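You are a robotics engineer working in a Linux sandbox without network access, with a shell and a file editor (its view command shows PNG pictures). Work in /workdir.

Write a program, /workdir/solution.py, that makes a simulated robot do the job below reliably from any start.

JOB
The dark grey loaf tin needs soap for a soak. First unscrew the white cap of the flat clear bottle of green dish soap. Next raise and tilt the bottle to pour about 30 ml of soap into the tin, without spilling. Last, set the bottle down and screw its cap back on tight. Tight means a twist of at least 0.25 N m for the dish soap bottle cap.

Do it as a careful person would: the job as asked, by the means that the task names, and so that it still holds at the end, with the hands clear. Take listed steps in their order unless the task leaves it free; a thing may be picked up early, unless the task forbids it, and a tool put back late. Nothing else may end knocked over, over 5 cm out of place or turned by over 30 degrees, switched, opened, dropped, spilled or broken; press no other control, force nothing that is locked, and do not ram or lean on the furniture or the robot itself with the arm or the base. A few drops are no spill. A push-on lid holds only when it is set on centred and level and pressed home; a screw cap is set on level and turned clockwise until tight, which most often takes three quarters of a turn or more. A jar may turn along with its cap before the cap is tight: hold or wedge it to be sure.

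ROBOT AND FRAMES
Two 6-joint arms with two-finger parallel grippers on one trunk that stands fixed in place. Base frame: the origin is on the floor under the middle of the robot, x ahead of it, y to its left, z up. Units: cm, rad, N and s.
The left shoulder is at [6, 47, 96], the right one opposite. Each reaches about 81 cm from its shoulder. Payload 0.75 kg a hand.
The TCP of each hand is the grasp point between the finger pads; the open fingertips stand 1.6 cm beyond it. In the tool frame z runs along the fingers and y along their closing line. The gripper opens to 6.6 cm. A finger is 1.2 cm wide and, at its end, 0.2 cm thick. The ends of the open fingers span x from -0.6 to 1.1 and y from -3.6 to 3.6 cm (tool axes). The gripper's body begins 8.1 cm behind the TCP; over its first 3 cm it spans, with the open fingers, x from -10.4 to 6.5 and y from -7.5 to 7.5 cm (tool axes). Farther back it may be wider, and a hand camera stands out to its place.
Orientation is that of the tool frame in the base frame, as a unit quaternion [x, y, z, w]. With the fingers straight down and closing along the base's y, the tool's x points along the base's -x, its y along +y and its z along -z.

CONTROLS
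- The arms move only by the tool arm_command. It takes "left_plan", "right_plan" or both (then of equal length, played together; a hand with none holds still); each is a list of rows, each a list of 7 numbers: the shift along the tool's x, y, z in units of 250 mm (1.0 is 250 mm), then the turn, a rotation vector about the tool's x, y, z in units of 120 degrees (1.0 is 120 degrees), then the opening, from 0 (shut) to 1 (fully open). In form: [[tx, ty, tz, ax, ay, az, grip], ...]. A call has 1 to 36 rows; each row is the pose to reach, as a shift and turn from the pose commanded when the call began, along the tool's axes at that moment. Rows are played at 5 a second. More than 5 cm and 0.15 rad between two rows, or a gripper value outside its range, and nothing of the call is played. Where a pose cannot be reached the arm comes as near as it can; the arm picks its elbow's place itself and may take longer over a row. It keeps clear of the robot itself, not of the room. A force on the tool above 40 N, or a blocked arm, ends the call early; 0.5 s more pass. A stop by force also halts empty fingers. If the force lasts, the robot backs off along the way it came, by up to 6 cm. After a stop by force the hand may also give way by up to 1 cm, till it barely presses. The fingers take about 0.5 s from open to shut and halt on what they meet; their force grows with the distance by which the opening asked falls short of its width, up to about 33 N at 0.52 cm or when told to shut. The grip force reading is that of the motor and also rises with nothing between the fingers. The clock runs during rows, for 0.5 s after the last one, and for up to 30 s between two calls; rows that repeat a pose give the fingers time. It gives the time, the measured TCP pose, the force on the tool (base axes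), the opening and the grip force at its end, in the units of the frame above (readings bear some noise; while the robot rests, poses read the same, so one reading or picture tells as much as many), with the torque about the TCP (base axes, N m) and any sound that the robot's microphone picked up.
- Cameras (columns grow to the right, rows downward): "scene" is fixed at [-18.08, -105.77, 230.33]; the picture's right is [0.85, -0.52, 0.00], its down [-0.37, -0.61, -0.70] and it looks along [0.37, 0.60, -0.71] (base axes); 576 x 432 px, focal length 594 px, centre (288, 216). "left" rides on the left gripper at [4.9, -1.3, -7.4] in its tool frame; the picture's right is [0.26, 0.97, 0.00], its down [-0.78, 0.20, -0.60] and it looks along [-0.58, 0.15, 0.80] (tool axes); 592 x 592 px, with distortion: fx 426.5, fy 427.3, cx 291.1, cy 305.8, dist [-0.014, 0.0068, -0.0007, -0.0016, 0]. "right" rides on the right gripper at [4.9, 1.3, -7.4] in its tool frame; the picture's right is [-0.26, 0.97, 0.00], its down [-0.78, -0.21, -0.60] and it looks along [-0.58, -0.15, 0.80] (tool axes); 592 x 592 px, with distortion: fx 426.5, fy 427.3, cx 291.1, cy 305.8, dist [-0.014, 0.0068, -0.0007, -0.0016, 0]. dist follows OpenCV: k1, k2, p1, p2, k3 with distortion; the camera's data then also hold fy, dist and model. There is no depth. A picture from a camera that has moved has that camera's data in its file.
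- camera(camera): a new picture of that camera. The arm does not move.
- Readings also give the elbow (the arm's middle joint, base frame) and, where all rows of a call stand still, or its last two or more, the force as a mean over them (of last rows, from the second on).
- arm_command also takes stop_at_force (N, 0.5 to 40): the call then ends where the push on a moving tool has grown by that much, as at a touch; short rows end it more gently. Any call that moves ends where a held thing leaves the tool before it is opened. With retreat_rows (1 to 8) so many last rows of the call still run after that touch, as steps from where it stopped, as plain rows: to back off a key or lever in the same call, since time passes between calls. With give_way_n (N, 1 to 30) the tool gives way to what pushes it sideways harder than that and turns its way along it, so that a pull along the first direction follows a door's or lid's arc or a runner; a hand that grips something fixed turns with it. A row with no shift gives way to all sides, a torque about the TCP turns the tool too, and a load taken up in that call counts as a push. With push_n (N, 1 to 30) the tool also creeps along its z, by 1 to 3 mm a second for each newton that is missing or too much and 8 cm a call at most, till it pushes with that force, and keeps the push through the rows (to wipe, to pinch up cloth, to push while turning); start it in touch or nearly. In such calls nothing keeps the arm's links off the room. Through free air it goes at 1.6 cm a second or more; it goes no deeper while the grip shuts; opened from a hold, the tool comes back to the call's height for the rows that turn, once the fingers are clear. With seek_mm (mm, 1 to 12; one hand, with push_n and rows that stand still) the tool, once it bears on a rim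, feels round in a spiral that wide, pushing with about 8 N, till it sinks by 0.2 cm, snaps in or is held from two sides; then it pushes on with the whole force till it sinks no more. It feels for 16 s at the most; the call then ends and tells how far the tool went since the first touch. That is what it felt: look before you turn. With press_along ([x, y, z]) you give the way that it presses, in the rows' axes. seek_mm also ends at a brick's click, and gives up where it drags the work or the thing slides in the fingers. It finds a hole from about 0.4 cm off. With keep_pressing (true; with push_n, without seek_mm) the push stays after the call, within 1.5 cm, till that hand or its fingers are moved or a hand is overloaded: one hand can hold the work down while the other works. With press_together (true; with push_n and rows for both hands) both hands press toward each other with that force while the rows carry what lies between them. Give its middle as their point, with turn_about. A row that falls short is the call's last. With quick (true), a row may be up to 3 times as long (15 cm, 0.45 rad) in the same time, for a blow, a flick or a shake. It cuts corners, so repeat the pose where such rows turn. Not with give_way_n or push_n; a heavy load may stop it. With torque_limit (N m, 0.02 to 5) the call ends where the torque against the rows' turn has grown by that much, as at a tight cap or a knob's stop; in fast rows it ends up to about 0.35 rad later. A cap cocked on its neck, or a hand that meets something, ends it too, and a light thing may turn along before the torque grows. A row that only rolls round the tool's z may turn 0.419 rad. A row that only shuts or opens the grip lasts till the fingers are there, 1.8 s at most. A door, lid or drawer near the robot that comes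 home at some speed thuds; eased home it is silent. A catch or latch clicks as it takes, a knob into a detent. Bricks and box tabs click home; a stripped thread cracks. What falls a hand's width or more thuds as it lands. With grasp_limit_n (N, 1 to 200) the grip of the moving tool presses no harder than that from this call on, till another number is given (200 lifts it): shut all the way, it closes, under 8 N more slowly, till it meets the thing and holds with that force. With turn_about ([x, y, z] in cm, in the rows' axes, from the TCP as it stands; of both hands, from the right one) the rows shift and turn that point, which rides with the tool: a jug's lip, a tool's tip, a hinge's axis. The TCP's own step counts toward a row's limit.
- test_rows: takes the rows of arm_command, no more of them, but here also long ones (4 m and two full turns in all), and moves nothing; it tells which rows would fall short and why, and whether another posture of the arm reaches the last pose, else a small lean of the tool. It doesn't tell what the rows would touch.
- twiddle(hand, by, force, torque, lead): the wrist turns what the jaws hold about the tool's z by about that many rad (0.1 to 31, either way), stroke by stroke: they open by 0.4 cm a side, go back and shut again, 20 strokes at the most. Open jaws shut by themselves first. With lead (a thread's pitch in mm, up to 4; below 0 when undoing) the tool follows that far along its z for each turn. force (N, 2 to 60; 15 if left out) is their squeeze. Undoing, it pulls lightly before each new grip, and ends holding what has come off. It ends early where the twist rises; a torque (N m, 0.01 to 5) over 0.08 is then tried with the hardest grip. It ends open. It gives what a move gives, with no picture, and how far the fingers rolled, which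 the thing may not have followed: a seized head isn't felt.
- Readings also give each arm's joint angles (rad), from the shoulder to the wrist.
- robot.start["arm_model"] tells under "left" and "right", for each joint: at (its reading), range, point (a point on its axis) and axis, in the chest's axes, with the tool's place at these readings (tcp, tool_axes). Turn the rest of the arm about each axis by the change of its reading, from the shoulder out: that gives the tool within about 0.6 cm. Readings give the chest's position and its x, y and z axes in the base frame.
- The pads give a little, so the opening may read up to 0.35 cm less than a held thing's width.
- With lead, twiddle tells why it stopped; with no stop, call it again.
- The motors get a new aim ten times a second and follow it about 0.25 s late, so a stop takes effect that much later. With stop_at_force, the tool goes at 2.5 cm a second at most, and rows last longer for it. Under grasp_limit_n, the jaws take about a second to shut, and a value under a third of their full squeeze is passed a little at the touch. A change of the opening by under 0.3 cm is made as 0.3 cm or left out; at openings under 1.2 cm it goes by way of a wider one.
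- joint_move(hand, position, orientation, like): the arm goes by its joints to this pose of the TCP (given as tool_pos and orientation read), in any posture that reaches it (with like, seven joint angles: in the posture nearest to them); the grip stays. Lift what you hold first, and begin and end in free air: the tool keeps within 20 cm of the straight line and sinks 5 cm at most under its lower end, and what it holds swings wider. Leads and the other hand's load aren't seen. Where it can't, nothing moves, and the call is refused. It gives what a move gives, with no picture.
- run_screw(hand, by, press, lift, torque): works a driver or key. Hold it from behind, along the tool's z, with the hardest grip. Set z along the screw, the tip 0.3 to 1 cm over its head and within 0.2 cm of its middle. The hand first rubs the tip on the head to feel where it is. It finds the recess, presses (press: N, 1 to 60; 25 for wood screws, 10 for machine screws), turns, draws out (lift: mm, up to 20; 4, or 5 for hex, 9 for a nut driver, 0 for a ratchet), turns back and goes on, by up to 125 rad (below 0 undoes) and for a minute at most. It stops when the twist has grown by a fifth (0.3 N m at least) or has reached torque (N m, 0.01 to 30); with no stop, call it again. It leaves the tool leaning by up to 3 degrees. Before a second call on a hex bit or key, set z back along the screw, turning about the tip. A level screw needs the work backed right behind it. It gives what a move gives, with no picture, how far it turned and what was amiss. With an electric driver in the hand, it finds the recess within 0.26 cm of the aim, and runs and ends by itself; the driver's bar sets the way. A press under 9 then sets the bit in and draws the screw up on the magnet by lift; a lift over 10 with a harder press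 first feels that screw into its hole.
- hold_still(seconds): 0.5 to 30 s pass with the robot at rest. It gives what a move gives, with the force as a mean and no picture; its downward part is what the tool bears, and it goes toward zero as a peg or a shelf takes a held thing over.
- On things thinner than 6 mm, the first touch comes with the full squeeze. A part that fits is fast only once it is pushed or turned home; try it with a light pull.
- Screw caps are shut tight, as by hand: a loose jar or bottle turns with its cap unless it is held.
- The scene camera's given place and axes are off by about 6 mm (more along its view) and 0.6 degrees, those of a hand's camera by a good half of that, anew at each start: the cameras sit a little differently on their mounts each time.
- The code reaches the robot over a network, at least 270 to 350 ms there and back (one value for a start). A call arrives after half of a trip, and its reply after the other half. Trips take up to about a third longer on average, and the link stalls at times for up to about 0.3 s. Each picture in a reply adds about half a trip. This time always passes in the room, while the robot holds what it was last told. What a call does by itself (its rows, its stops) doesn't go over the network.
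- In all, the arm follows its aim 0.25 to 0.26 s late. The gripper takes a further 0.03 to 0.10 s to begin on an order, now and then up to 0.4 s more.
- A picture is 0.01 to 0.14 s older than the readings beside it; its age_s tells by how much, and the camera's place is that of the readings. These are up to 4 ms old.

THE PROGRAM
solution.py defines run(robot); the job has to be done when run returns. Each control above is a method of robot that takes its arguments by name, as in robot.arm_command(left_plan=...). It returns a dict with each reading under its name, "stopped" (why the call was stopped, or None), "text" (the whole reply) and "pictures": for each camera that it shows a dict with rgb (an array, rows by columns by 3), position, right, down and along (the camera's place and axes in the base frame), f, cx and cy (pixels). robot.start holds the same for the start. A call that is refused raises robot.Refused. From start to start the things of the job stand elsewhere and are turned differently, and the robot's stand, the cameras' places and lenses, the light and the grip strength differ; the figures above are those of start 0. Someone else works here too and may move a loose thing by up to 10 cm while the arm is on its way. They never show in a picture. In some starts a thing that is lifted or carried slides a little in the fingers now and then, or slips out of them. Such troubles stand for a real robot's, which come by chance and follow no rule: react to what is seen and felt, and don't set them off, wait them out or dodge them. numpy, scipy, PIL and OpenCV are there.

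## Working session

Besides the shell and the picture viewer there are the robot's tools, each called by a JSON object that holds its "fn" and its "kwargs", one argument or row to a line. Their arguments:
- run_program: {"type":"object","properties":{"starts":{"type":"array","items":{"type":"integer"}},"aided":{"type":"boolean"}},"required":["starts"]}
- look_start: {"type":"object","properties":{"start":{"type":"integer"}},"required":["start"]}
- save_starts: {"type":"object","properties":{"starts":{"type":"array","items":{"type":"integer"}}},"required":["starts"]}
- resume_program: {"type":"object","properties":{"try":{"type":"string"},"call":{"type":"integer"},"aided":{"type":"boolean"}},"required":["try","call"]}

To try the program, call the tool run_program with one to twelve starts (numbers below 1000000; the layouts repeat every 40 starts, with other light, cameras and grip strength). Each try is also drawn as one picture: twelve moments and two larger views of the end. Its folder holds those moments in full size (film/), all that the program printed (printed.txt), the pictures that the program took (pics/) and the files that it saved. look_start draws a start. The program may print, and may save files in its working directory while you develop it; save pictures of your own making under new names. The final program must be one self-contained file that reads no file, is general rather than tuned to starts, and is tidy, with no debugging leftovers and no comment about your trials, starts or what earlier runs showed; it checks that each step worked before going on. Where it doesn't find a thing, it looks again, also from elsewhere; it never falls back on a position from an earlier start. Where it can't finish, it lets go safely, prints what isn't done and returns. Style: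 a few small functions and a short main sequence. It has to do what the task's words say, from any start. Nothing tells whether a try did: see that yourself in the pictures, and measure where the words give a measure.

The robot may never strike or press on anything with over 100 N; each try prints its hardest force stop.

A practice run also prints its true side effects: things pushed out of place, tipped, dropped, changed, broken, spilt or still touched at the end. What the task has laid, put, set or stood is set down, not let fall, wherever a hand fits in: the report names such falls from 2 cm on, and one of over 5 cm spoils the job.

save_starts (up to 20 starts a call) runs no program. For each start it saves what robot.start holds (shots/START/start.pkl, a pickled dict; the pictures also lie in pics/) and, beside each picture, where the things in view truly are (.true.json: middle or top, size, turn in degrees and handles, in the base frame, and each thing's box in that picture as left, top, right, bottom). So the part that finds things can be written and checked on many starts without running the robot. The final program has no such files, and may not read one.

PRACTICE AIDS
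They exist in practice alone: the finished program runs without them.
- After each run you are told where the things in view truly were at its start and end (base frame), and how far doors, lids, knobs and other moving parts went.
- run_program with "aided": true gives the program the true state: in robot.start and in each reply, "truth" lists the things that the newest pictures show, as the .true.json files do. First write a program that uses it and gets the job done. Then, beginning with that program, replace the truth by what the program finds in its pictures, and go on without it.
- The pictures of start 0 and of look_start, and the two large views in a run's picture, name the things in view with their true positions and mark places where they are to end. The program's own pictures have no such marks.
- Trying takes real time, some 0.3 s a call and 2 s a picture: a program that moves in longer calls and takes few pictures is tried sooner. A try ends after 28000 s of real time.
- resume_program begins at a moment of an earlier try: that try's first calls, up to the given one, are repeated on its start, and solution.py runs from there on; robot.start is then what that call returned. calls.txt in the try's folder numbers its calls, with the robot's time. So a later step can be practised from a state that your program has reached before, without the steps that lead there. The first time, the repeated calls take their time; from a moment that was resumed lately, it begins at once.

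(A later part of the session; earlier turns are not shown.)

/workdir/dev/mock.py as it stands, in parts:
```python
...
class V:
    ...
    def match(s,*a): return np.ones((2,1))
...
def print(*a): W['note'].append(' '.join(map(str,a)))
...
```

```bash
cd /workdir && sed -n 1,330p src/d_job.py
```

```text
# ---------------------------------------------------------------- finding things

def overview(arm, heading, pitch):
    """A picture from high up, and the middle of the worktop that it shows."""
    axes = attitude(heading, pitch, 165)
    arm.go(arm.shoulder + 23 * ahead(heading) + 50.5 * UP + arm.HAND * axes[:, 2], axes, within=4)
    return arm.look(), arm.shoulder + 62 * ahead(heading)


def find_tin(left):
    """The tin's pose, and the x of the worktop's front edge, where its speckles end."""
    for heading, pitch in ((-35, 38), (-20, 34), (-50, 42), (-35, 30)):
        view, middle = overview(left, heading, pitch)
        tin, fit = view.find(TIN, [*middle[:2], COUNTER, 0], [22, 25, 1.5, 100], 0.8, 30000)
        if fit > 0.6:
            x, y = np.mgrid[45:18:-0.25, 0:28:0.125]
            at = view.pixels(view.place(np.dstack([x, y, 0 * x]).reshape(-1, 3), tin[None] * [0, 0, 1, 0, 1, 1]))
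            grey = np.log(view.sample(view.rgb, at.reshape(x.shape)).mean(axis=2) + 10)
            grain = np.median(np.abs(ndimage.gaussian_filter1d(grey, 1.5) - ndimage.gaussian_filter1d(grey, 4)), axis=1)
            return tin, x[np.argmax(np.cumsum(grain - 0.45 * np.percentile(grain, 80))), 0]
    raise Failed("the tin is not to be seen")


def search_bottle(view, middle, reach, least):
    """The pose of the bottle under one of the white caps in view; None if nothing fits better than least."""
    found = [(None, least)]
    for place in view.caps(middle, reach)[:4]:
        if max(fit for _, fit in found) < least + 0.06:
            found += [view.find(BOTTLE, [*place, yaw], [7, 7, 2, 30], 0.3, 1500, CAP_TOP) for yaw in range(0, 360, 45)]
    return max(found, key=lambda pose_and_fit: pose_and_fit[1])[0]


def close_in(arm, bottle, pitch, roll, least, looks):
    """The bottle's pose as this arm reads it, from looks ever nearer to its top; None if it isn't there."""
    for back, above, reach in looks:
        if bottle is not None:
            heading = arm.facing(bottle)
            arm.go(on_top(bottle, above) - back * ahead(heading), attitude(heading, pitch, roll), within=1)
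            bottle = search_bottle(arm.look(), bottle, reach, least)
    return bottle


def from_front(right, guess):
    return close_in(right, guess, 0, 165, 0.52, ((12, 6, 13), (5.5, 2.5, 5)))


def from_above(left, guess):
    """Two looks half a turn apart cancel the camera's own offset."""
    first = close_in(left, guess, 90, 0, 0.38, ((8, 6, 12), (0, 2.5, 4)))
    if first is None:
        raise Failed("the left hand doesn't see the bottle")
    left.go(on_top(first, 2.5), attitude(left.facing(first), 90, 160), 0.8)
    second, fit = left.look().find(BOTTLE, first[:4], [2, 2, 1, 20], 0.25)
    return (first + second) / 2 if fit > 0.36 else first


def find_bottle(right):
    for heading, pitch in ((36, 32), (50, 36), (22, 32), (62, 45), (36, 24)):
        bottle = from_front(right, search_bottle(*overview(right, heading, pitch), 24, 0.48))
        if bottle is not None:
            return bottle
    raise Failed("the bottle is not to be seen")


def floor_colour(view, tin):
    """The logarithm of the colours on the tin's floor; nan where it doesn't show."""
    at = view.pixels(view.place(FLOOR.reshape(-1, 3), tin[None])).reshape(FLOOR.shape[:2])
    shown = view.sample(view.free, at) & ~behind_rim(FLOOR, turn(UP, -tin[3]) @ (view.eye - tin[:3]))
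    return np.where(shown[..., None], np.log(view.sample(cv2.GaussianBlur(view.rgb, (0, 0), 1), at) + 10), np.nan)


def puddle(change):
    """The soap in ml. It covers what has turned green, or gleams beside the green; the greener, the deeper it lies."""
    tint, light = change @ [-0.5, 1, -0.5], change[..., 0]
    green = tint > 0.06
    parts, count = ndimage.label(ndimage.binary_opening(green, iterations=2))
    if not count:
        return 0.0
    sizes = np.bincount(parts.ravel()) * (np.arange(count + 1) > 0)
    gleam = light > np.nanmedian(light[~green]) + 0.14
    wet = ndimage.binary_dilation(sizes[parts] > 0.15 * sizes.max(), iterations=10, mask=green | gleam).astype(np.uint8)
    cv2.fillConvexPoly(wet, cv2.convexHull(cv2.findNonZero(wet)), 1)
    nearest_shown = ndimage.distance_transform_edt(np.isnan(light), return_distances=False, return_indices=True)
    depth = np.clip(0.06 + 0.95 * np.percentile(tint[ndimage.binary_erosion(green, iterations=2)], 75), 0.24, 0.42)
    return depth * 0.2 ** 2 * wet[tuple(nearest_shown)].sum()


def on_top(bottle, above=0.0):
    return bottle[:3] + (CAP_TOP + above) * UP


def plumb(pose):
    """The turn that sets a hand truly level, from the lean that its camera saw."""
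    return Rotation.from_rotvec([*pose[4:], 0], degrees=True).as_matrix()


def on_tin(points, tin):
    return np.asarray(points) @ turn(UP, tin[3]).T + tin[:3]


def tin_gap(points, tin):
    beyond = np.abs((points - tin[:3]) @ turn(UP, tin[3]))[..., :2] - [12.5, 6.5]
    return np.linalg.norm(np.maximum(beyond, 0), axis=-1) + np.minimum(beyond.max(axis=-1), 0)


def worktop_points(x_from, x_to, y_from, y_to):
    return np.mgrid[x_from:x_to:0.5, y_from:y_to:0.5, COUNTER:COUNTER + 1].reshape(3, -1).T


# ---------------------------------------------------------------- the job

class Job:
    def __init__(self, robot):
        self.robot, self.left, self.right = robot, Arm(robot, "left"), Arm(robot, "right")
        self.spot = None             # where the bottle is opened and closed
        self.dragged = np.zeros(3)   # how far the tin has been drawn from its place
        self.trail = []              # the right arm's way since it raised the open bottle
        self.cap = "tight"
        self.soap = 0.0

    # The tin

    def drag_tin(self, shift):
        """The left hand pinches the tin's rim, well away from the bottle, and slides it along."""
        left, tin = self.left, self.tin
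        rims, walls = on_tin(PINCHES * [1, 1, 0] + 6.2 * UP, tin), tin[3] + PINCHES[:, 2]
        room = 57 - np.maximum(left.distance(rims), left.distance(rims + shift))
        if self.spot is not None:
            room = np.minimum(room, np.linalg.norm((rims - self.spot)[:, :2], axis=1) - 15)
        best = np.argmax(room - 0.9 * np.maximum(room, 0) - [2 * abs(ahead(wall) @ unit(shift)) for wall in walls])
        rim, heading = rims[best], left.facing(rims[best])
        axes = plumb(tin) @ attitude(heading, 80, wrap(heading - walls[best], 180))
        try:
            left.go(rim - 20 * axes[:, 2], axes, 8)
            left.go(rim - 6 * axes[:, 2], axes, 1)
            left.go(rim, axes, 0.5, step=1.5)
            if left.fingers(0) > 0.15:
                left.glide(rim + shift, axes)
        except Failed as trouble:
            print("The tin wasn't moved:", trouble)
        led = left.pos - rim
        left.withdraw(7)
        left.go(left.pos - 13 * left.axes[:, 2], within=8)
        self.tin, _ = find_tin(left)
        self.dragged += min(np.array([led, (self.tin - tin)[:3]]) * [1, 1, 0], key=np.linalg.norm)

    def pull_tin(self, reach):
        """Draw the tin nearer if the bottle's mouth wouldn't get well over it."""
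        self.tin, _ = find_tin(self.left)
        for _ in range(4):
            short = self.right.distance(on_tin(INSIDE, self.tin)).min() - reach
            if short > 0:
                self.drag_tin(-(short + 1.5) * ahead(self.right.facing(self.tin)))

    def return_tin(self):
        """Slide the tin back if it has been drawn far."""
        for _ in range(4):
            if np.linalg.norm(self.dragged) > 3.3:
                self.tin, _ = find_tin(self.left)
                self.drag_tin(unit(self.dragged) - self.dragged)
        self.park()

    # Getting hold of the bottle

    def choose_spot(self):
        """A place for the bottle that both hands reach, clear of the tin and of the worktop's edge."""
        self.tin, edge = find_tin(self.left)

        def room(p):
            hand = p + np.array([[-8, -7.5, 0], [-14, -7.5, 0]]) @ turn(UP, self.right.facing(p)).T
            return min(2 * (p[0] - edge - 4.5), tin_gap(p, self.tin) - 6, tin_gap(hand, self.tin).min() - 2,
                       42 - self.left.distance(p), 75.5 - self.right.distance(p))
        self.spot = max(worktop_points(edge, 50, 0, 40), key=room)
        self.heading = self.right.facing(self.spot)

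    def way_round_tin(self, start):
        """The corner of the shortest way to the spot that keeps the bottle off the tin."""
        corners = worktop_points(self.spot[0] - 2, max(start[0], self.spot[0]) + 1,
                                 min(start[1], self.spot[1]) - 5, self.spot[1])
        share = np.linspace(0.1, 1, 19)[:, None, None]
        legs = [end + share * (corners - end) for end in (start, self.spot)]
        gap = tin_gap(np.concatenate(legs), self.tin).min(axis=0)
        length = sum(np.linalg.norm((corners - end)[:, :2], axis=1) for end in (start, self.spot))
        return corners[np.argmin(length - 20 * np.minimum(gap, 9.5))]

    def fetch(self, bottle):
        """The right hand takes the bottle by its cap and stands it where both hands reach it."""
        right = self.right
        cap, heading = on_top(bottle, -0.95), right.facing(bottle)
        axes = plumb(bottle) @ attitude(heading, 0)
        right.go(cap - 5.5 * ahead(heading) + 3 * UP, axes, 1)
        right.go(cap - 4.5 * ahead(heading), axes, 0.3)
        right.go(cap, axes, 0.3, step=1.5)
        if not 2.4 < right.fingers(0) < 3.3:
            raise Failed("the right hand missed the cap")
        right.rest()
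        self.choose_spot()
        right.go(cap + 1.5 * UP, axes, 0.4, step=1.5)
        for place in (self.way_round_tin(bottle[:3]), self.spot):
            right.glide(np.r_[place[:2], cap[2] + 1.5], turn(UP, right.facing(place) - heading) @ axes)
        right.lower(np.r_[self.spot[:2], cap[2]], turn(UP, self.heading - heading) @ axes)
        self.let_go()

    def park(self):
        """The left hand waits above the height of the bottle and out of its way."""
        self.left.go(self.left.shoulder + [21, 0, 24], attitude(0, 90), within=3)

    def let_go(self):
        """Both hands open and draw back, where they are low enough to be near something."""
        if self.left.pos[2] < COUNTER + 26:
            self.left.withdraw(max(COUNTER + 26 - self.left.pos[2], 3.5))
        self.park()
        if self.right.pos[2] < COUNTER + 26:
            self.right.withdraw(7)
            self.right.withdraw(8)

    def grip_cap(self, roll, depth):
        """The left hand takes the cap from above with the middle of its pads, as their edges may catch on it."""
        left, bottle = self.left, self.bottle
        self.upright = plumb(bottle) @ attitude(left.facing(bottle), 90)
        axes = self.upright @ turn(UP, roll)
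        left.go(on_top(bottle, 2.5), axes, 0.3)
        left.go(on_top(bottle, -depth) - 0.15 * axes[:, 0], axes, 0.15, step=1.5)
        left.rest()
        return 2.6 < left.fingers(0) < 3.3

    def square_up(self):
        """The left hand turns the bottle's narrow side to the right hand, and draws it nearer if it stands far off."""
        left, bottle = self.left, self.spot
        for _ in range(4):
            bottle = self.bottle = from_above(left, bottle)
            askew = wrap(self.heading - bottle[3], 180)
            shift = (self.spot - bottle[:3]) * [1, 1, 0]
            far = np.linalg.norm(shift) > 5 or left.distance(bottle[:3]) > max(left.distance(self.spot) + 1, 43.5)
            if abs(askew) < 10 and not far:
                return self.park()
            if self.grip_cap(80, 0.4):
                if far:
                    pos, axes = left.pos, left.axes
                    for place in (pos + 1.2 * UP, pos + shift + 1.2 * UP, pos + shift):
                        left.go(place, axes, step=1.5)
                    left.rest()
                left.roll(-np.radians(askew), rate=0.15)
            left.withdraw(3)
        raise Failed("the bottle couldn't be placed to suit both hands")

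    def hold_bottle(self):
        right = self.right
        bottle = from_front(right, self.bottle)
        if bottle is None or np.linalg.norm(bottle[:2] - self.bottle[:2]) > 5:
            raise Failed("the right hand doesn't see the bottle where it stood")
        self.level = plumb(bottle)
        waist, axes = self.stand = bottle[:3] + WAIST_HEIGHT * UP, self.level @ attitude(self.heading, 0)
        right.go(on_top(bottle, 2.5) - 8 * ahead(self.heading), axes, 1)
        right.go(waist - 7 * ahead(self.heading), axes, 0.4)
        right.go(waist, axes, 0.3, step=1.5)
        self.grip_waist()

    def grip_waist(self):
        """The right hand closes on the bottle's flat sides and holds it down on the worktop."""
        if not 3.2 < self.right.fingers(0) < 4.6:
            raise Failed("the right hand didn't get hold of the bottle")
        self.right.rest(1.5)

    # Opening

    def right_height(self):
        self.right.read(self.robot.hold_still(seconds=0.5))
        return self.right.pos[2]

    def unscrew(self):
        left = self.left
        for _ in range(3):
            self.bottle = from_above(left, self.bottle)
            if self.grip_cap(160, 0.75):
                self.seat, standing, self.cap = left.pos, self.right_height(), "loose"
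                self.offset = (self.right.pos - left.pos) * [1, 1, 0]     # how differently the arms read one place
                left.roll(-5.6, rise=0.3, rate=0.25)
                left.go(self.seat + 3 * UP, step=1, within=3)
                if left.fingers(0) > 2.6 and left.pos[2] - self.seat[2] - (self.right_height() - standing) > 1.2:
                    self.cap = "off"
                    return left.go(self.seat + 5 * UP, within=1.5, step=2)
                left.go(self.seat + 0.5 * UP, step=1)
            left.withdraw(4)
        raise Failed("the cap didn't come off")

    def open_bottle(self):
        for tries_left in range(5)[::-1]:
            bottle = find_bottle(self.right)
            try:
                self.fetch(bottle)
                self.square_up()
                self.hold_bottle()
                return self.unscrew()
            except Failed as trouble:
                if not tries_left or self.cap != "tight":
                    raise
                print("Beginning again:", trouble)
                self.let_go()

    # Pouring

    def carry(self, pos, axes):
        """Take the open bottle to a pose that it will pass again on its way back."""
        self.right.go(pos, axes, within=1.5, step=2.5)
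        self.trail.append(self.right.joints)

    def raise_bottle(self):
        """Lift the bottle into a pose in which the wrist bends down, the way that leaves it room to roll."""
        right, (waist, axes) = self.right, self.stand
        for _ in range(3):
            try:
                right.go(waist + 1.5 * UP, axes, step=1.5)
                self.carry(waist + 8 * UP, axes)
                return self.carry(right.shoulder + 66 * ahead(self.heading) + 22 * UP, attitude(self.heading, 15))
            except Slipped:
                self.trail = []
                right.fingers(1)
                right.go(waist, axes, 0.3, step=1.5)
                self.grip_waist()
        raise Failed("the bottle keeps slipping out of the right hand")

    def tipped(self, point, tilt):
        """The right hand's pose with the bottle tilted so far towards a point."""
        heading = self.right.facing(point) - 25
        pos = point + self.offset - (MOUTH_HEIGHT - WAIST_HEIGHT + 0.8) * ahead(heading + 90)
        pos -= 4 * (1 - tilt / READY) * ahead(heading)
        pos[2] = COUNTER + np.interp(tilt, [0, 30, READY], [29, 24, 19.2])
```

```bash
cd /workdir && sed -n 331,800p src/d_job.py; cat build.sh; cat dev/hook.py
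```

```text
        return pos, self.level @ attitude(heading, 0, -tilt)

    def pour_point(self):
        """The point nearest to the tin's middle over which the right hand can bring the bottle's mouth."""
        points = on_tin(INSIDE, self.tin)
        stretch = np.array([self.right.stretch(*self.tipped(p, READY)) for p in points])
        if stretch.min() > Arm.LONGEST + 0.003:
            raise Failed("the tin stands out of reach")
        return points[np.argmin(np.linalg.norm(INSIDE * [1, 3, 0], axis=1) + 2000 * np.maximum(stretch - 0.985, 0))]

    def watch_pose(self):
        """A pose high beside the tin from which the left hand, cap and all, sees it past its fingers."""
        left, heading = self.left, self.left.facing(self.tin) - 10
        for pitch in range(68, 40, -2):
            axes = attitude(heading, pitch, wrap(heading - self.tin[3] + 150, 180) - 60) @ PAST_FINGERS
            pos = self.tin[:3] + 3 * UP - 42 * attitude(heading, pitch)[:, 2] - axes @ LEFT_CAMERA
            if left.stretch(pos, axes) < 0.97:
                break
        return pos, axes

    def make_way(self):
        """The left hand keeps out of the bottle's way between the spot and the tin."""
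        pos, axes = self.watch_pose()
        self.left.go(np.maximum(pos, [0, self.spot[1] + 14, 0]), axes, within=2)

    def aim_mouth(self):
        """Bring the bottle's mouth over the tin, where it stands now; gives a picture of that."""
        for tilt in (0, 30):
            self.carry(*self.tipped(self.pour_point(), tilt))
        for _ in range(5):
            self.right.go(*self.tipped(self.pour_point(), READY), within=0.4, step=2)
            self.right.rest()
            self.left.go(*self.watch_pose(), within=2)
            self.left.rest()
            view = self.left.look()
            tin, fit = view.find(TIN, self.tin[:4], [12, 12, 1.5, 40], 0.6, 20000)
            before, self.tin = self.tin, tin if fit > 0.5 else find_tin(self.left)[0]
            if fit > 0.5 and np.linalg.norm((tin - before)[:2]) < 1:
                return view
        raise Failed("the bottle couldn't be aimed at the tin")

    def pour(self):
        """Dip the bottle's mouth again and again, deeper while little runs, until the puddle has its size."""
        self.make_way()
        self.raise_bottle()
        first, tilt = self.aim_mouth(), READY + 10
        while tilt < 125:
            self.right.roll(-np.radians(tilt - READY), rate=0.12)
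            self.right.roll(np.radians(tilt - READY), rate=0.12)
            view = self.left.look()
            then, now = (v.match(TIN, self.tin, self.tin[None], 3)[0, 0] for v in (first, view))
            if now < 0.4 * then:
                raise Failed("the tin is no longer where it stood")
            before, self.soap = self.soap, puddle(floor_colour(view, self.tin) - floor_colour(first, self.tin))
            gain, missing = self.soap - before, SOAP - self.soap
            if missing < 1 + max(gain, 0) / 2:
                return
            tilt += 2.5 if self.soap < 0.5 else np.clip((min(missing, 5) - gain) / 3, -1, 1.2)
        raise Failed("too little soap came out")

    # Closing

    def regrip(self, shift):
        """The right hand lets the bottle stand on its own and takes it anew, so much farther ahead."""
        right, (waist, axes) = self.right, self.stand
        place = np.r_[right.pos[:2], waist[2]] + shift * ahead(self.heading)
        right.rest()
        right.fingers(1)
        right.go(place, axes, 0.3, step=1)
        self.grip_waist()

    def set_down(self):
        right, (waist, axes) = self.right, self.stand
        if self.trail:
            self.make_way()
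            while self.trail:
                right.drive(self.trail.pop(), step=2.5)
            right.go(waist + 4 * UP, axes, 0.4, step=2)
            right.lower(waist + 2 * UP, axes)
            self.regrip(0)

    def over_neck(self, axes):
        """Where the left hand has to be for the cap to sit tight, and how far the fingertips stand out beyond the cap."""
        left, neck, out = self.left, self.bottle, ahead(self.left.facing(self.bottle))
        for back, above in ((1.7, 6), (2.4, 3), (2.6, 3.5), (2.2, 4)):
            left.go(on_top(neck, above) - back * out, axes, 0.8)
            view = left.look()
            cap, cap_fit = view.find(CAP, [*(left.pos - (CAP_TOP - 0.5) * UP), 0], [1, 1, 1.5, 0], 0.1)
            view.hide(view.place(CAP_SKIN[0].reshape(-1, 3), cap[None])[0])
            found, fit = view.find(OPEN, [*neck[:2], self.bottle[2], self.heading], [3, 3, 0.3, 15], 0.2, 8000)
            held, mouth = view.place(np.array([MOUTH_HEIGHT * UP]), np.array([cap, found]))[:, 0]
            if above < 6 and cap_fit > 0.5 and fit > 0.35 and np.linalg.norm((found - neck)[:2]) < 0.8:
                return left.pos + (mouth - held) @ plumb(self.bottle) + 0.1 * out, max(held[2] - left.pos[2] + 0.2, 0)
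            if fit > 0.3:
                neck = found
        return np.r_[neck[:2], self.seat[2]], 0.5

    def feel_for_thread(self, goal, tips):
        """Bear down on the cap and lead it round until it has sunk over the rim; tells whether it has."""
        left = self.left
        left.bear_down([left.aim] * 12)
        sunk = max(self.seat[2] + 0.8, goal[2] + 0.7, left.pos[2] - tips - 0.85)
        for radius in (0.45, 0.6, 0.8, 1.0, 1.2):
            if left.pos[2] > sunk and left.opening > 2.5:
                left.stir(goal, radius)
        height = left.pos[2]
        left.anchor()
        return goal[2] - 0.6 < height <= sunk

    def seat_cap(self):
        left, axes = self.left, self.upright @ turn(UP, -160)
        for _ in range(6):
            goal, tips = self.over_neck(axes)
            shifted = (goal + self.offset - self.right.pos) @ ahead(self.heading)     # along the right hand's fingers
            if abs(shifted) > 0.8:
                self.regrip(np.clip(shifted, -2.5, 2.5))
                continue
            left.go(goal + 3.5 * UP, axes, 0.3)
            left.go(goal + 2.5 * UP, axes, 0.12, step=1)
            seated = self.feel_for_thread(goal, tips)
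            if left.opening < 2.5:
                raise Slipped("the cap is lost")
            if seated:
                self.cap = "loose"
                return
            left.go(goal + 4 * UP, axes, 1, step=1)
        raise Failed("the cap didn't go onto the neck")

    def tighten(self):
        """Turn clockwise, stroke by stroke, until the twist is high twice in a row; tells whether the cap ran true."""
        left, stops, turned = self.left, 0, 0
        for _ in range(8):
            before = left.joints[6]
            left.roll(before + 2.8, rise=-0.15, rate=0.15, torque_limit=0.33)
            turned += before - left.joints[6]
            stops = stops + 1 if left.twist > 0.32 else 0
            left.rest()
            if stops > 1 and before - left.joints[6] < 0.6:
                return turned > 3
            left.fingers(0.8)
            left.roll(left.joints[6], rise=np.clip(self.seat[2] + 0.3 - left.pos[2], -1.5, 0.3))
            if left.fingers(0) < 2.5:
                raise Slipped("the left hand missed the cap")
        return False

    def close_bottle(self):
        self.set_down()
        for tries_left in range(3)[::-1]:
            self.seat_cap()
            if self.tighten():
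                self.cap = "tight"
                return self.let_go()
            if tries_left:
                self.left.withdraw(4)
                self.unscrew()
        raise Failed("the cap doesn't get tight")

    def lay_cap_down(self):
        if self.cap == "off" and self.left.opening > 2.5:
            place = self.spot + [0, 15, CAP_HEIGHT]
            axes = attitude(self.left.facing(place), 90)
            self.left.go(place + 26 * UP, axes, 2)
            self.left.glide(place + 3 * UP, axes)
            self.left.lower(place + 0.5 * UP, axes)

    def give_up(self):
        for step in ([self.set_down] if self.trail else []) + [self.lay_cap_down, self.let_go]:
            try:
                step()
            except (Failed, self.robot.Refused) as trouble:
                print("While letting go:", trouble)


def run(robot):
    job = Job(robot)
    try:
        for reach in (POUR_REACH, POUR_REACH - 4):
            job.pull_tin(reach)
            job.open_bottle()
            try:
                job.pour()
            except Failed as trouble:
                print("The pouring was broken off:", trouble)
            job.close_bottle()
            if job.soap > 0:
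                break
        job.return_tin()
    except (Failed, robot.Refused) as trouble:
        print("The job is not finished:", trouble)
        job.give_up()
    print(f"About {job.soap:.0f} ml of {SOAP:.0f} ml are in the tin; the cap is {job.cap}.")
cd /workdir; cat src/a_head.py src/b_arm.py src/c_see.py src/d_job.py $@ > solution.py; python -m py_compile solution.py

# ---- development logging
import re, pickle, builtins, traceback, sys
_out = open('out.txt', 'w')
def log(*a): builtins.print(*a, file=_out, flush=True)
def print(*a): log('SAYS', *a); builtins.print(*a)
np.set_printoptions(precision=2, suppress=True, linewidth=170)
def _where():
    f = sys._getframe(2); names = []
    while f and f.f_code.co_name != 'run':
        names.append(f.f_code.co_name); f = f.f_back
    return '<'.join(n for n in names if n not in ('send', 'drive', '<listcomp>', '<genexpr>', 'job', '_run', 'look', 'look_from', '_find', '_search', 'g', 'attempt', '_rest'))
class Spy:
    def __init__(s, robot):
        s._r = robot; s.start = robot.start; s.Refused = robot.Refused; s.LOG = []; s.last = robot.start; s.n = 0; s.T = {}; s.note(robot.start)
    def note(s, r):
        for t in r.get('truth', []): s.T[t['name']] = t
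    def brief(s):
        return ' '.join(f"{k}{t['centre']} y{t['yaw']:.0f} t{t['tilt']}" for k, t in (('B', s.T.get('dish soap bottle')), ('C', s.T.get('dish soap bottle cap'))) if t)
    def __getattr__(s, name):
        f = getattr(s._r, name)
        def call(**k):
            r = f(**k); s.n += 1; s.note(r)
            if name == 'camera':
                c = k['camera']
                s.LOG.append(dict(tag=_where(), cam=c, n=s.n, pic=r['pictures'][c], r=dict(truth=list(s.T.values())), last={a: b for a, b in s.last.items() if a not in ('pictures', 'truth', 'arm_model')}))
                log(f'{s.n} PIC{len(s.LOG) - 1} {c} {_where()}')
            elif 'time' in r:
                s.last = r; h = k.get('hand') or ('left' if 'left_plan' in k else 'right')
                ex = ' | '.join(l for l in r['text'].split('\n') if not re.match('(left|right)(_| joints allow)|chest|time|stops so', l))
                log(f"{s.n} {r['time']:.0f}s {h[0]} {_where()} {np.array(r[h + '_tool_pos'])} o{r[h + '_opening']} q{np.array(r[h + '_joint angles'])[[0, 1, 3, 4, 5, 6]]} F{np.round(r[h + '_ft_force'])} Mz{r[h + '_moment'][2]} {s.brief()} {r['stopped'] or ''} {ex}")
            return r
        return call
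_SPY = [None]; _quiet = [0]; _all = []
def _report(shape, pose, fit, guess, span):
    spy = _SPY[0]; nm = {id(BOTTLE): 'BOTTLE', id(TIN): 'TIN', id(CAP): 'CAP', id(OPEN): 'OPEN'}.get(id(shape), '?')
    t = spy.T.get({'TIN': 'loaf tin', 'CAP': 'dish soap bottle cap'}.get(nm, 'dish soap bottle')); e = ''
    if t and nm != '?':
        c = np.array(t['centre'], float)
        if nm in ('BOTTLE', 'OPEN') and 'dish soap bottle cap' in spy.T and nm == 'BOTTLE': c = np.array(spy.T['dish soap bottle cap']['centre'], float)
        d = pose[:3] - c + [0, 0, {'TIN': 3.5, 'OPEN': 10.7}.get(nm, 20.8)]; e = f"err{d} yaw{wrap(pose[3] - t['yaw'], 180):.0f}" + (' MISS' if np.linalg.norm(d) > 4 else '')
    spy.LOG[-1].setdefault('fits', []).append((nm, pose, fit, np.array(guess, float), span))
    log(f'   FIT {nm} {fit:.2f} {pose} {e}')
_find0 = View.find
def _find(self, shape, guess, span, *a, **k):
    pose, fit = _find0(self, shape, guess, span, *a, **k)
    _all.append((pose, fit))
    if not _quiet[0]: _report(shape, pose, fit, guess, span)
    return pose, fit
View.find = _find
_search0 = search_bottle
def _search(view, middle, reach, *a):
    _quiet[0] = 1; _all.clear()
    try: pose = _search0(view, middle, reach, *a)
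    finally: _quiet[0] = 0
    p, fit = max(_all, key=lambda f: f[1])
    _report(BOTTLE, p, fit, middle, reach)
    if pose is None or len(_all) > 8: log('   SEARCH', len(_all) // 8, 'NONE' if pose is None else '')
    return pose
search_bottle = _search
_puddle0 = puddle
def puddle(g):
    v = _puddle0(g); w = ndimage.binary_opening(g @ [-.5, 1, -.5] > .06, iterations=2); J = _JOB[0]; e = ''
    if v > .5:
        c = FLOOR[w].mean(0); d = on_tin(c, J.tin) - J.pour_point(); h = J.right.facing(J.tin) - 25
        e = f'at{c[:2]} off{(d @ turn(UP, h + 90))[:2]}'
    log(f'   SOAP {v:.1f} {e} shown{np.isfinite(g).mean():.2f}'); return v
_JOB = [None]; _init0 = Job.__init__
def _init(self, robot): _init0(self, robot); _JOB[0] = self
Job.__init__ = _init
def _after(name, *attrs):
    f = getattr(Job, name, None)
    def g(self, *a, **k):
        r = f(self, *a, **k); log('   NOTE', name, *[f'{t}={getattr(self, t, None)}' for t in attrs], r if r is not None else ''); return r
    if f: setattr(Job, name, g)
_after('choose_spot', 'spot'); _after('over_neck', 'seat'); _after('pour', 'soap'); _after('unscrew', 'offset'); _after('tighten'); _after('drag_tin', 'dragged')
_rest0 = Arm.rest
def _rest(self, *a, **k):
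    log('   LAG', self.name[0], f'{self.stretch(self.pos, self.axes):.2f}', *np.round(np.degrees(self.lag[:, [0, 1, 3, 5]]).T.ravel(), 1)); return _rest0(self, *a, **k)
Arm.rest = _rest
def side_view(robot):
    right = Arm(robot, 'right'); right.read(robot.hold_still(seconds=.5))
    b = np.array(robot.T['dish soap bottle']['centre']); h = right.facing(b); R = attitude(h + 9, 36, -12)
    for d, z in ((22, 108), (18, 99)):
        pos = np.array([b[0], b[1], z]) - d * ahead(h) - R @ [4.9, 1.3, -7.4]
        if z > 100:
            right.read(robot.joint_move(hand='right', position=pos.tolist(), orientation=Rotation.from_matrix(R).as_quat().tolist())); right.aim = (pos, R)
        else: right.send(between(right.aim, (pos, R)))
    right.look()
_run = run
def run(robot):
    spy = _SPY[0] = Spy(robot)
    try:
        _run(spy)
        if 'SIDE' in globals(): side_view(spy)
    except Exception: log(traceback.format_exc()); builtins.print(traceback.format_exc()[-600:])
    pickle.dump(spy.LOG, open('log.pkl', 'wb'))
```

```bash
cd /workdir && sed -n 1,60p runs/054_start116/out.txt | cut -c1-260
```

```text
1 7s l go<overview<find_tin<pull_tin [ 38.47  29.13 130.51] o6.59 q[ 0.51 -0.21  1.12 -0.01  1.47 -2.39] F[ -7.   6. -12.] Mz0.0 B[66.7, -22.2, 100.7] y-91 t0 C[66.7, -22.2, 110.8] y-91 t0  
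2 10s l go<overview<find_tin<pull_tin [ 37.7   24.77 134.51] o6.59 q[ 0.62 -0.18  1.01 -0.01  1.39 -2.87] F[ -6.   7. -13.] Mz-0.01 B[66.7, -22.2, 100.7] y-91 t0 C[66.7, -22.2, 110.8] y-91 t0  
3 PIC0 left overview<find_tin<pull_tin
   FIT TIN 0.83 [57.38 17.33 90.25  0.25  3.74 -2.59] err[0.38 0.33 0.25] yaw0
4 20s r go<overview<find_bottle<open_bottle [ 38.15 -23.6  136.09] o6.59 q[ 0.64 -0.18  1.02 -0.01  1.29  2.88] F[ -9.  -8. -18.] Mz-0.04 B[66.7, -22.2, 100.7] y-91 t0 C[66.7, -22.2, 110.8] y-91 t0  
5 21s r go<overview<find_bottle<open_bottle [ 38.15 -23.59 136.12] o6.59 q[ 0.64 -0.18  1.02 -0.01  1.29  2.88] F[ -7.  -7. -16.] Mz-0.03 B[66.7, -22.2, 100.7] y-91 t0 C[66.7, -22.2, 110.8] y-91 t0  
6 PIC1 right overview<find_bottle<open_bottle
   FIT BOTTLE 0.73 [ 66.86 -22.64  90.48 266.55   1.8   -0.78] err[ 0.16 -0.44  0.48] yaw-2
7 32s r go<close_in<from_front<find_bottle<open_bottle [ 55.74 -27.26 118.31] o6.59 q[ 0.38 -0.04  1.88  0.   -0.27  2.89] F[1. 2. 8.] Mz0.0 B[66.7, -22.2, 100.7] y-91 t0 C[66.7, -22.2, 110.8] y-91 t0  
8 PIC2 right close_in<from_front<find_bottle<open_bottle
   FIT BOTTLE 0.70 [ 65.7  -21.76  90.54 269.57   2.53  -2.24] err[-1.    0.44  0.54] yaw1
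9 38s r go<close_in<from_front<find_bottle<open_bottle [ 60.86 -24.49 114.46] o6.59 q[ 0.39  0.17  1.74  0.01 -0.33  2.88] F[-15.  -6.  -2.] Mz-0.04 B[66.7, -22.2, 100.7] y-91 t0 C[66.7, -22.2, 110.8] y-91 t0  
10 PIC3 right close_in<from_front<find_bottle<open_bottle
   FIT BOTTLE 0.70 [ 65.61 -21.81  90.61 268.08   3.05  -3.17] err[-1.09  0.39  0.61] yaw-1
11 52s r go<fetch<open_bottle [ 60.55 -23.99 114.23] o6.59 q[ 0.4   0.19  1.77  0.02 -0.47  0.03] F[4. 1. 6.] Mz0.07 B[66.7, -22.2, 100.7] y-91 t0 C[66.7, -22.2, 110.8] y-91 t0  
12 53s r go<fetch<open_bottle [ 60.54 -23.99 114.18] o6.59 q[ 0.4   0.19  1.77  0.02 -0.47  0.02] F[4. 1. 5.] Mz0.04 B[66.7, -22.2, 100.7] y-91 t0 C[66.7, -22.2, 110.8] y-91 t0  
13 54s r go<fetch<open_bottle [ 61.47 -23.55 111.45] o6.59 q[ 0.4   0.26  1.77  0.01 -0.54  0.03] F[1. 1. 6.] Mz-0.02 B[66.7, -22.2, 100.7] y-91 t0 C[66.7, -22.2, 110.8] y-91 t0  
14 56s r go<fetch<open_bottle [ 65.67 -21.87 111.09] o6.59 q[ 0.4   0.4   1.57  0.01 -0.46  0.03] F[-16.  -8.  -2.] Mz-0.06 B[66.7, -22.2, 100.7] y-91 t0 C[66.7, -22.2, 110.8] y-91 t0  
15 58s r fingers<fetch<open_bottle [ 65.73 -21.82 111.08] o2.74 q[ 0.4   0.4   1.57  0.01 -0.46  0.03] F[-16.  -8.  -0.] Mz0.01 B[66.8, -22.3, 100.7] y-91 t0 C[66.8, -22.3, 110.8] y-91 t0  
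   LAG r 0.78 0.0 0.2 -0.2 1.9 -0.3 0.7 -0.0 0.8
16 59s r rest<fetch<open_bottle [ 65.73 -21.8  111.09] o2.74 q[ 0.4   0.4   1.56  0.01 -0.46  0.03] F[-2.  1. -0.] Mz-0.06 B[66.8, -22.3, 100.7] y-91 t0 C[66.8, -22.3, 110.8] y-91 t0  
17 60s l go<overview<find_tin<choose_spot<fetch<open_bottle [ 37.87  24.35 133.93] o6.59 q[ 0.62 -0.17  1.03 -0.01  1.38 -2.87] F[-1. -2. -1.] Mz0.07 B[66.8, -22.3, 100.7] y-91 t0 C[66.8, -22.3, 110.8] y-91 t0  
18 PIC4 left overview<find_tin<choose_spot<fetch<open_bottle
   FIT TIN 0.82 [57.35 17.72 90.18 -0.14  3.16 -2.64] err[0.35 0.72 0.18] yaw-0
   NOTE choose_spot spot=[31.5 19.5 90. ] 
19 64s r go<fetch<open_bottle [ 65.88 -21.79 111.79] o2.74 q[ 0.4   0.39  1.54  0.02 -0.41  0.02] F[  1.  -1. -12.] Mz0.06 B[66.8, -22.3, 101.3] y-91 t1 C[66.9, -22.3, 111.4] y-91 t1  
20 65s r go<fetch<open_bottle [ 65.65 -21.89 113.13] o2.74 q[ 0.4   0.38  1.54  0.02 -0.42  0.02] F[ 3.  0. -9.] Mz0.06 B[66.8, -22.3, 102.7] y-91 t1 C[66.7, -22.4, 112.8] y-91 t1  
21 67s r glide<fetch<open_bottle [ 59.21 -16.03 113.55] o2.92 q[ 0.53  0.28  1.68 -0.02 -0.48  0.06] F[17. 10. -0.] Mz0.01 B[60.7, -16.7, 100.9] y-85 t2 C[60.4, -16.6, 111.0] y-85 t2  
22 70s r glide<fetch<open_bottle [ 52.92  -9.88 113.49] o2.7 q[ 0.67  0.23  1.76 -0.01 -0.51  0.05] F[16. 12. -1.] Mz-0.08 B[54.7, -10.5, 100.8] y-77 t3 C[54.1, -10.3, 110.9] y-77 t3  
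23 72s r glide<fetch<open_bottle [ 46.15  -3.75 113.55] o2.7 q[ 0.82  0.2   1.8   0.01 -0.52  0.03] F[13. 16. -3.] Mz-0.05 B[47.9, -4.2, 100.8] y-69 t4 C[47.3, -4.0, 110.9] y-69 t4  
24 74s r glide<fetch<open_bottle [ 41.36   1.27 113.16] o0.0 q[ 0.94  0.23  1.77  0.03 -0.5   0.01] F[2. 4. 3.] Mz-0.03 B[46.7, -0.9, 100.7] y-34 t30 C[41.8, 0.1, 109.5] y-34 t30 stopped in row 5 (right hand): the held thing left the tool; the commanded pose i
SAYS Beginning again: the right hand lost what it held
25 82s l go<park<let_go<open_bottle [ 29.94  44.34 122.26] o6.59 q[ 0.1  -0.36  1.38  0.01  1.94 -0.48] F[10. -2. 10.] Mz-0.09 B[46.7, -0.9, 100.7] y-34 t30 C[41.8, 0.1, 109.5] y-34 t30  
26 85s l go<park<let_go<open_bottle [ 26.58  46.79 120.5 ] o6.59 q[-0.01 -0.4   1.47  0.02  2.05  0.01] F[10. -1. 11.] Mz-0.04 B[46.7, -0.9, 100.7] y-34 t30 C[41.8, 0.1, 109.5] y-34 t30  
   LAG r 0.71 0.0 0.3 -0.1 1.9 -0.4 0.4 0.0 0.5
27 86s r rest<withdraw<let_go<open_bottle [ 41.37   1.2  113.18] o0.0 q[ 0.94  0.23  1.77  0.01 -0.51  0.02] F[ 1.  3. -5.] Mz-0.06 B[46.7, -0.9, 100.7] y-34 t30 C[41.8, 0.1, 109.5] y-34 t29  
28 87s r fingers<withdraw<let_go<open_bottle [ 41.4    0.98 113.84] o6.59 q[ 0.94  0.22  1.77  0.03 -0.51  0.  ] F[ 3.  3. -2.] Mz0.04 B[48.1, -2.1, 100.9] y-34 t22 C[44.4, -2.1, 110.3] y-34 t22  
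29 90s r go<withdraw<let_go<open_bottle [ 37.02  -4.77 114.  ] o6.59 q[ 0.94  0.01  2.06  0.03 -0.61  0.  ] F[10. 14. -2.] Mz-0.07 B[47.9, -14.3, 92.2] y-14 t90 C[45.4, -24.1, 92.1] y-14 t90  heard: thud
   LAG r 0.60 -0.1 0.3 -0.1 1.1 -0.3 0.4 0.0 0.2
30 91s r rest<withdraw<let_go<open_bottle [ 37.05  -4.84 114.01] o6.59 q[ 0.94  0.01  2.06  0.02 -0.61  0.01] F[ 3.  6. -2.] Mz-0.06 B[47.9, -14.3, 92.2] y-14 t90 C[45.4, -24.1, 92.1] y-14 t90  
31 92s r fingers<withdraw<let_go<open_bottle [ 37.06  -4.85 114.04] o6.59 q[ 0.94  0.01  2.06  0.02 -0.61  0.01] F[ 2.  6. -2.] Mz-0.05 B[47.9, -14.3, 92.2] y-14 t90 C[45.4, -24.1, 92.1] y-14 t90  
32 95s r go<withdraw<let_go<open_bottle [ 32.2  -11.17 113.24] o6.59 q[ 0.95 -0.23  2.35  0.03 -0.68 -0.  ] F[ 8. 14. -2.] Mz-0.03 B[47.9, -14.3, 92.2] y-14 t90 C[45.4, -24.1, 92.1] y-14 t90  
33 103s r go<overview<find_bottle<open_bottle [ 38.09 -24.27 136.44] o6.59 q[ 0.61 -0.2   1.03  0.02  1.27  2.86] F[-10.  -6. -21.] Mz0.02 B[47.9, -14.3, 92.2] y-14 t90 C[45.4, -24.1, 92.1] y-14 t90  
34 104s r go<overview<find_bottle<open_bottle [ 38.12 -24.3  136.48] o6.59 q[ 0.6  -0.2   1.03  0.02  1.27  2.87] F[-3. -1. -2.] Mz0.01 B[47.9, -14.3, 92.2] y-14 t90 C[45.4, -24.1, 92.1] y-14 t90  
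35 PIC5 right overview<find_bottle<open_bottle
   FIT BOTTLE 0.42 [ 56.73  -4.56  90.02 219.87   0.45  -6.32] err[11.33 19.54 18.72] yaw54 MISS
   SEARCH 4 NONE
36 122s r go<overview<find_bottle<open_bottle [ 31.54 -17.53 135.06] o6.59 q[ 0.86 -0.18  1.02 -0.02  1.35  2.88] F[-2. -3. -2.] Mz0.08 B[47.9, -14.3, 92.2] y-14 t90 C[45.4, -24.1, 92.1] y-14 t90  
37 PIC6 right overview<find_bottle<open_bottle
   FIT BOTTLE 0.33 [ 65.32  -1.35  89.31 203.32   1.11   3.86] err[19.92 22.75 18.01] yaw37 MISS
   SEARCH 4 NONE
38 139s r go<overview<find_bottle<open_bottle [ 43.04 -31.81 135.7 ] o6.59 q[ 0.38 -0.18  1.03  0.03  1.28  2.87] F[-10.  -2. -17.] Mz-0.12 B[47.9, -14.3, 92.2] y-14 t90 C[45.4, -24.1, 92.1] y-14 t90  
39 PIC7 right overview<find_bottle<open_bottle
   FIT BOTTLE 0.34 [ 55.29 -39.49  90.38  28.4   -5.26   0.75] err[  9.89 -15.39  19.08] yaw42 MISS
   SEARCH 4 NONE
40 160s r go<overview<find_bottle<open_bottle [ 23.88 -13.91 132.19] o6.59 q[ 1.09 -0.16  1.   -0.02  1.52  2.88] F[5. 5. 7.] Mz0.04 B[47.9, -14.3, 92.2] y-14 t90 C[45.4, -24.1, 92.1] y-14 t90  
41 PIC8 right overview<find_bottle<open_bottle
   FIT BOTTLE 0.28 [41.85 -4.02 89.48 95.72  4.37  0.11] err[-3.55 20.08 18.18] yaw-70 MISS
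   SEARCH 4 NONE
42 178s r go<overview<find_bottle<open_bottle [ 38.25 -22.47 138.4 ] o6.59 q[ 0.64 -0.2   1.04  0.03  1.15  2.87] F[10.  8. 18.] Mz-0.11 B[47.9, -14.3, 92.2] y-14 t90 C[45.4, -24.1, 92.1] y-14 t90  
```

```bash
cd /workdir && grep -h "left the tool" runs/0[345]*/out.txt | cut -c1-230 | head -40; grep -c "" /dev/null; grep -l "left the tool" runs/0[345]*/out.txt
```

```text
22 66s r glide<fetch<open_bottle [ 60.26 -17.67 113.31] o0.0 q[ 0.49  0.27  1.67 -0.07 -0.4   0.12] F[-4. -1. -1.] Mz-0.02 B[62.0, -15.5, 100.7] y-22 t0 C[62.0, -15.5, 110.8] y-22 t0 stopped in row 7 (right hand): the held thing l
48 148s r glide<fetch<open_bottle [ 46.84 -13.61 113.21] o0.0 q[ 0.68  0.    2.04 -0.02 -0.51  0.06] F[ 2.  1. -0.] Mz0.03 B[50.4, -12.2, 100.7] y-13 t0 C[50.4, -12.2, 110.8] y-13 t0 stopped in row 7 (right hand): the held thing l
21 67s r glide<fetch<open_bottle [ 57.05 -15.47 113.17] o0.0 q[ 0.55  0.22  1.75 -0.03 -0.46  0.01] F[-2. -1. -1.] Mz-0.02 B[59.6, -17.3, 100.7] y57 t0 C[59.6, -17.3, 110.8] y57 t0 stopped in row 7 (right hand): the held thing lef
209 482s l fingers<tighten<close_bottle [ 29.25  24.32 112.28] o5.33 q[ 0.74 -0.14  1.53  0.05  1.69 -0.11] F[ 2. -2.  3.] Mz0.05 B[31.2, 27.5, 101.0] y-144 t9 C[29.9, 26.6, 111.0] y-96 t9 stopped in row 1 (right hand): the held t
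24 74s r glide<fetch<open_bottle [ 41.36   1.27 113.16] o0.0 q[ 0.94  0.23  1.77  0.03 -0.5   0.01] F[2. 4. 3.] Mz-0.03 B[46.7, -0.9, 100.7] y-34 t30 C[41.8, 0.1, 109.5] y-34 t30 stopped in row 5 (right hand): the held thing left 
0
runs/042_start84/out.txt
runs/045_start109/out.txt
runs/045_start111/out.txt
runs/054_start116/out.txt
```

```bash
cd /workdir && cat > dev/fetchop.py <<'E'
import sys,glob,re
for f in sorted(sum([glob.glob(f'runs/{a}/out.txt') for a in sys.argv[1:]],[])):
    rows=[]
    for l in open(f):
        m=re.match(r'(\d+) (\d+)s r (\w+)<fetch<\S+ \[(.*?)\] o([\d.]+) .*B\[(.*?)\] y(\S+) t(\S+)',l)
        if m and float(m[5])<4:
            z=float(m[4].split()[2]); bz=float(m[6].split(',')[2])
            rows.append((m[3],float(m[5]),z-bz,bz-100.7,m[8]))
    if rows:
        print(f.split('/')[1][:13].ljust(13),' '.join(f'{r[1]:.2f}' for r in rows),'| rel',' '.join(f'{r[2]-rows[0][2]:.1f}' for r in rows[1:]),'| top %.1f'%max(r[3] for r in rows))
E
python dev/fetchop.py "042_*" "045_*" "054_*" | cut -c1-220
```

```text
042_start100  2.88 2.88 2.88 2.88 2.88 2.88 2.88 2.88 2.88 | rel 0.0 -0.0 0.1 -0.0 0.0 0.1 0.1 0.1 | top 1.9
042_start80   2.88 2.88 2.88 2.88 2.88 2.88 2.88 2.88 2.88 2.88 | rel 0.0 0.0 0.1 -0.0 -0.1 -0.1 -0.3 -0.3 -0.3 | top 1.6
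042_start81   2.74 2.74 2.74 2.74 2.74 2.74 2.74 2.74 2.74 | rel 0.0 0.1 0.0 1.8 1.7 1.6 1.5 1.5 | top 1.8
042_start82   2.78 2.78 2.78 2.78 2.78 2.78 2.78 2.78 2.78 2.78 | rel 0.0 0.0 0.1 0.0 -0.0 -0.0 0.0 0.1 0.1 | top 2.2
042_start84   2.89 2.89 2.89 2.89 2.89 2.89 0.00 2.86 2.86 2.86 2.86 2.86 0.00 2.86 2.86 2.86 2.86 2.86 2.86 2.86 2.86 2.86 | rel 0.0 0.0 0.9 0.9 0.9 2.6 0.1 0.1 0.2 0.0 0.1 2.5 0.1 0.1 0.2 0.1 0.1 0.2 0.3 0.5 0.5 | top 
042_start85   2.88 2.88 2.88 2.88 2.88 2.88 2.88 2.88 2.88 2.88 2.88 | rel 0.0 0.0 0.1 0.1 0.1 0.1 -0.0 -0.0 0.1 0.0 | top 1.3
042_start88   2.88 2.88 2.88 2.88 2.88 2.88 2.88 2.88 2.88 | rel 0.0 -0.0 -0.0 0.0 -0.0 0.0 0.1 0.0 | top 1.7
042_start90   2.93 2.93 2.93 2.93 2.93 2.93 2.93 2.93 2.93 2.93 | rel -0.0 -0.1 -0.0 -0.1 -0.0 -0.1 -0.1 -0.2 -0.2 | top 1.5
042_start93   2.87 2.87 2.87 2.87 2.87 2.87 2.87 2.87 2.87 2.87 0.00 | rel -0.1 -0.0 -0.0 -0.0 -0.1 -0.0 -0.1 -0.0 -0.1 9.2 | top 1.9
042_start94   2.58 2.58 2.58 2.58 2.58 2.58 2.58 2.58 2.58 2.58 | rel 0.0 0.0 0.1 -0.0 0.0 -0.0 -0.1 -0.0 -0.1 | top 1.5
042_start98   2.67 2.67 2.67 2.67 2.67 2.67 2.67 2.67 2.67 2.67 | rel 0.0 0.0 0.0 0.0 0.1 0.0 -0.1 -0.0 -0.1 | top 1.8
042_start99   2.77 2.77 2.77 2.77 2.77 2.77 2.77 2.77 2.77 2.77 2.77 | rel -0.0 -0.0 0.0 -0.0 -0.1 -0.1 -0.0 0.0 0.0 0.0 | top 2.1
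045_start101  2.85 2.85 2.85 2.85 2.85 2.85 2.85 2.84 2.84 | rel -0.0 0.0 -0.0 0.0 0.1 0.1 0.2 0.2 | top 1.8
045_start102  2.91 2.91 2.91 2.91 2.91 2.91 2.91 2.91 2.91 2.91 | rel 0.0 -0.0 0.1 -0.0 -0.1 -0.2 -0.2 -0.2 -0.2 | top 1.8
045_start103  2.88 2.88 2.88 2.88 2.88 2.88 2.88 2.88 2.88 2.88 | rel 0.0 0.1 0.1 0.0 0.0 -0.0 0.1 0.1 0.1 | top 1.7
045_start104  2.81 2.81 2.81 2.81 2.81 2.81 2.79 2.79 2.79 2.79 | rel 0.0 0.0 0.0 0.0 0.0 0.0 -0.0 0.0 0.0 | top 2.0
045_start105  2.92 2.89 2.89 2.89 2.89 2.89 2.89 2.89 2.89 2.89 | rel 0.0 0.0 -0.0 -0.1 -0.1 -0.2 -0.3 -0.2 -0.2 | top 1.8
045_start106  2.81 2.81 2.81 2.81 2.81 2.81 2.81 2.81 | rel -0.0 0.0 0.0 -0.0 -0.2 -0.3 -0.3 | top 1.4
045_start107  2.89 2.89 2.89 2.89 2.89 2.89 2.89 2.89 | rel -0.1 -0.0 0.0 -0.0 -0.0 0.0 0.0 | top 1.5
045_start108  2.77 2.77 2.75 2.75 2.75 2.75 2.75 2.75 2.75 | rel 0.0 0.0 -0.1 -0.0 -0.0 0.0 0.1 0.0 | top 1.7
045_start109  2.86 2.86 2.86 2.86 0.00 2.86 2.86 2.86 2.86 2.86 2.86 2.86 2.86 2.86 2.86 | rel 0.0 0.0 -0.0 2.7 0.0 0.1 0.0 -0.0 -0.0 0.0 -0.1 -0.1 -0.3 -0.3 | top 2.0
045_start111  2.93 2.93 2.93 2.93 2.93 2.93 2.93 2.93 2.93 2.93 2.93 2.93 | rel -0.0 -0.0 0.0 0.0 -0.0 -0.1 -0.0 -0.1 -0.1 -0.1 -0.2 | top 1.3
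045_start112  2.87 2.87 2.87 2.87 2.87 2.87 2.87 2.87 2.87 | rel 0.0 0.1 0.0 0.0 -0.1 -0.2 -0.2 -0.2 | top 1.5
045_start113  2.87 2.87 2.87 2.84 2.84 2.84 2.84 2.84 2.84 | rel 0.0 0.0 1.8 1.8 1.8 1.8 1.7 1.7 | top 0.6
054_start101  2.84 2.84 2.83 2.83 2.83 2.83 2.83 2.83 2.83 | rel 0.0 -0.0 -0.0 0.0 0.0 0.2 0.2 0.2 | top 1.9
054_start111  2.90 2.90 2.90 2.90 2.90 2.90 2.90 2.90 2.90 2.90 2.90 2.90 2.90 | rel -0.0 -0.0 -0.0 -0.0 0.0 -0.0 -0.0 -0.1 -0.1 -0.1 -0.2 -0.2 | top 1.7
054_start114  2.90 2.90 2.90 2.90 2.90 2.90 2.90 2.90 | rel 0.0 0.0 -0.0 -0.0 0.1 0.1 0.0 | top 1.7
054_start115  2.89 2.89 2.89 2.89 2.89 2.89 2.89 2.89 2.85 | rel 0.0 -0.0 -0.0 0.0 -0.1 -0.1 -0.1 -0.1 | top 1.8
054_start116  2.74 2.74 2.74 2.74 2.92 2.70 2.70 0.00 | rel 0.0 0.1 0.0 2.3 2.3 2.4 2.1 | top 2.0
054_start118  2.92 2.92 2.92 2.92 2.92 2.92 2.92 2.92 2.92 | rel 0.0 0.0 0.0 0.0 -0.0 -0.1 -0.2 -0.2 | top 1.7
054_start119  2.78 2.78 2.78 2.78 2.78 2.78 2.78 2.78 2.78 2.78 2.78 | rel 0.0 0.0 0.0 0.1 0.1 0.1 0.0 -0.0 -0.1 -0.1 | top 1.9
054_start83   2.76 2.76 2.76 2.76 2.76 2.76 2.76 2.76 2.76 2.76 2.76 | rel 0.0 0.1 0.0 0.1 0.1 0.1 0.1 0.2 0.3 0.3 | top 1.8
054_start89   2.78 2.78 2.78 2.78 2.78 2.78 2.78 2.78 2.78 | rel 0.0 0.0 0.1 0.0 -0.1 -0.1 -0.1 -0.1 | top 1.8
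054_start93   2.87 2.87 2.87 2.87 2.87 2.87 2.87 2.87 2.87 2.87 | rel -0.0 -0.1 0.0 -0.1 0.0 -0.1 -0.1 -0.1 -0.0 | top 1.8
054_start96   2.70 2.70 2.70 2.70 2.70 2.70 2.70 2.70 2.70 2.70 | rel 0.0 0.0 0.0 0.1 0.0 -0.0 -0.1 -0.1 -0.1 | top 2.1
054_start97   2.90 2.90 2.90 2.90 2.90 2.90 2.90 2.90 2.90 | rel -0.1 -0.0 0.0 -0.0 0.1 0.1 0.2 0.2 | top 1.3
```

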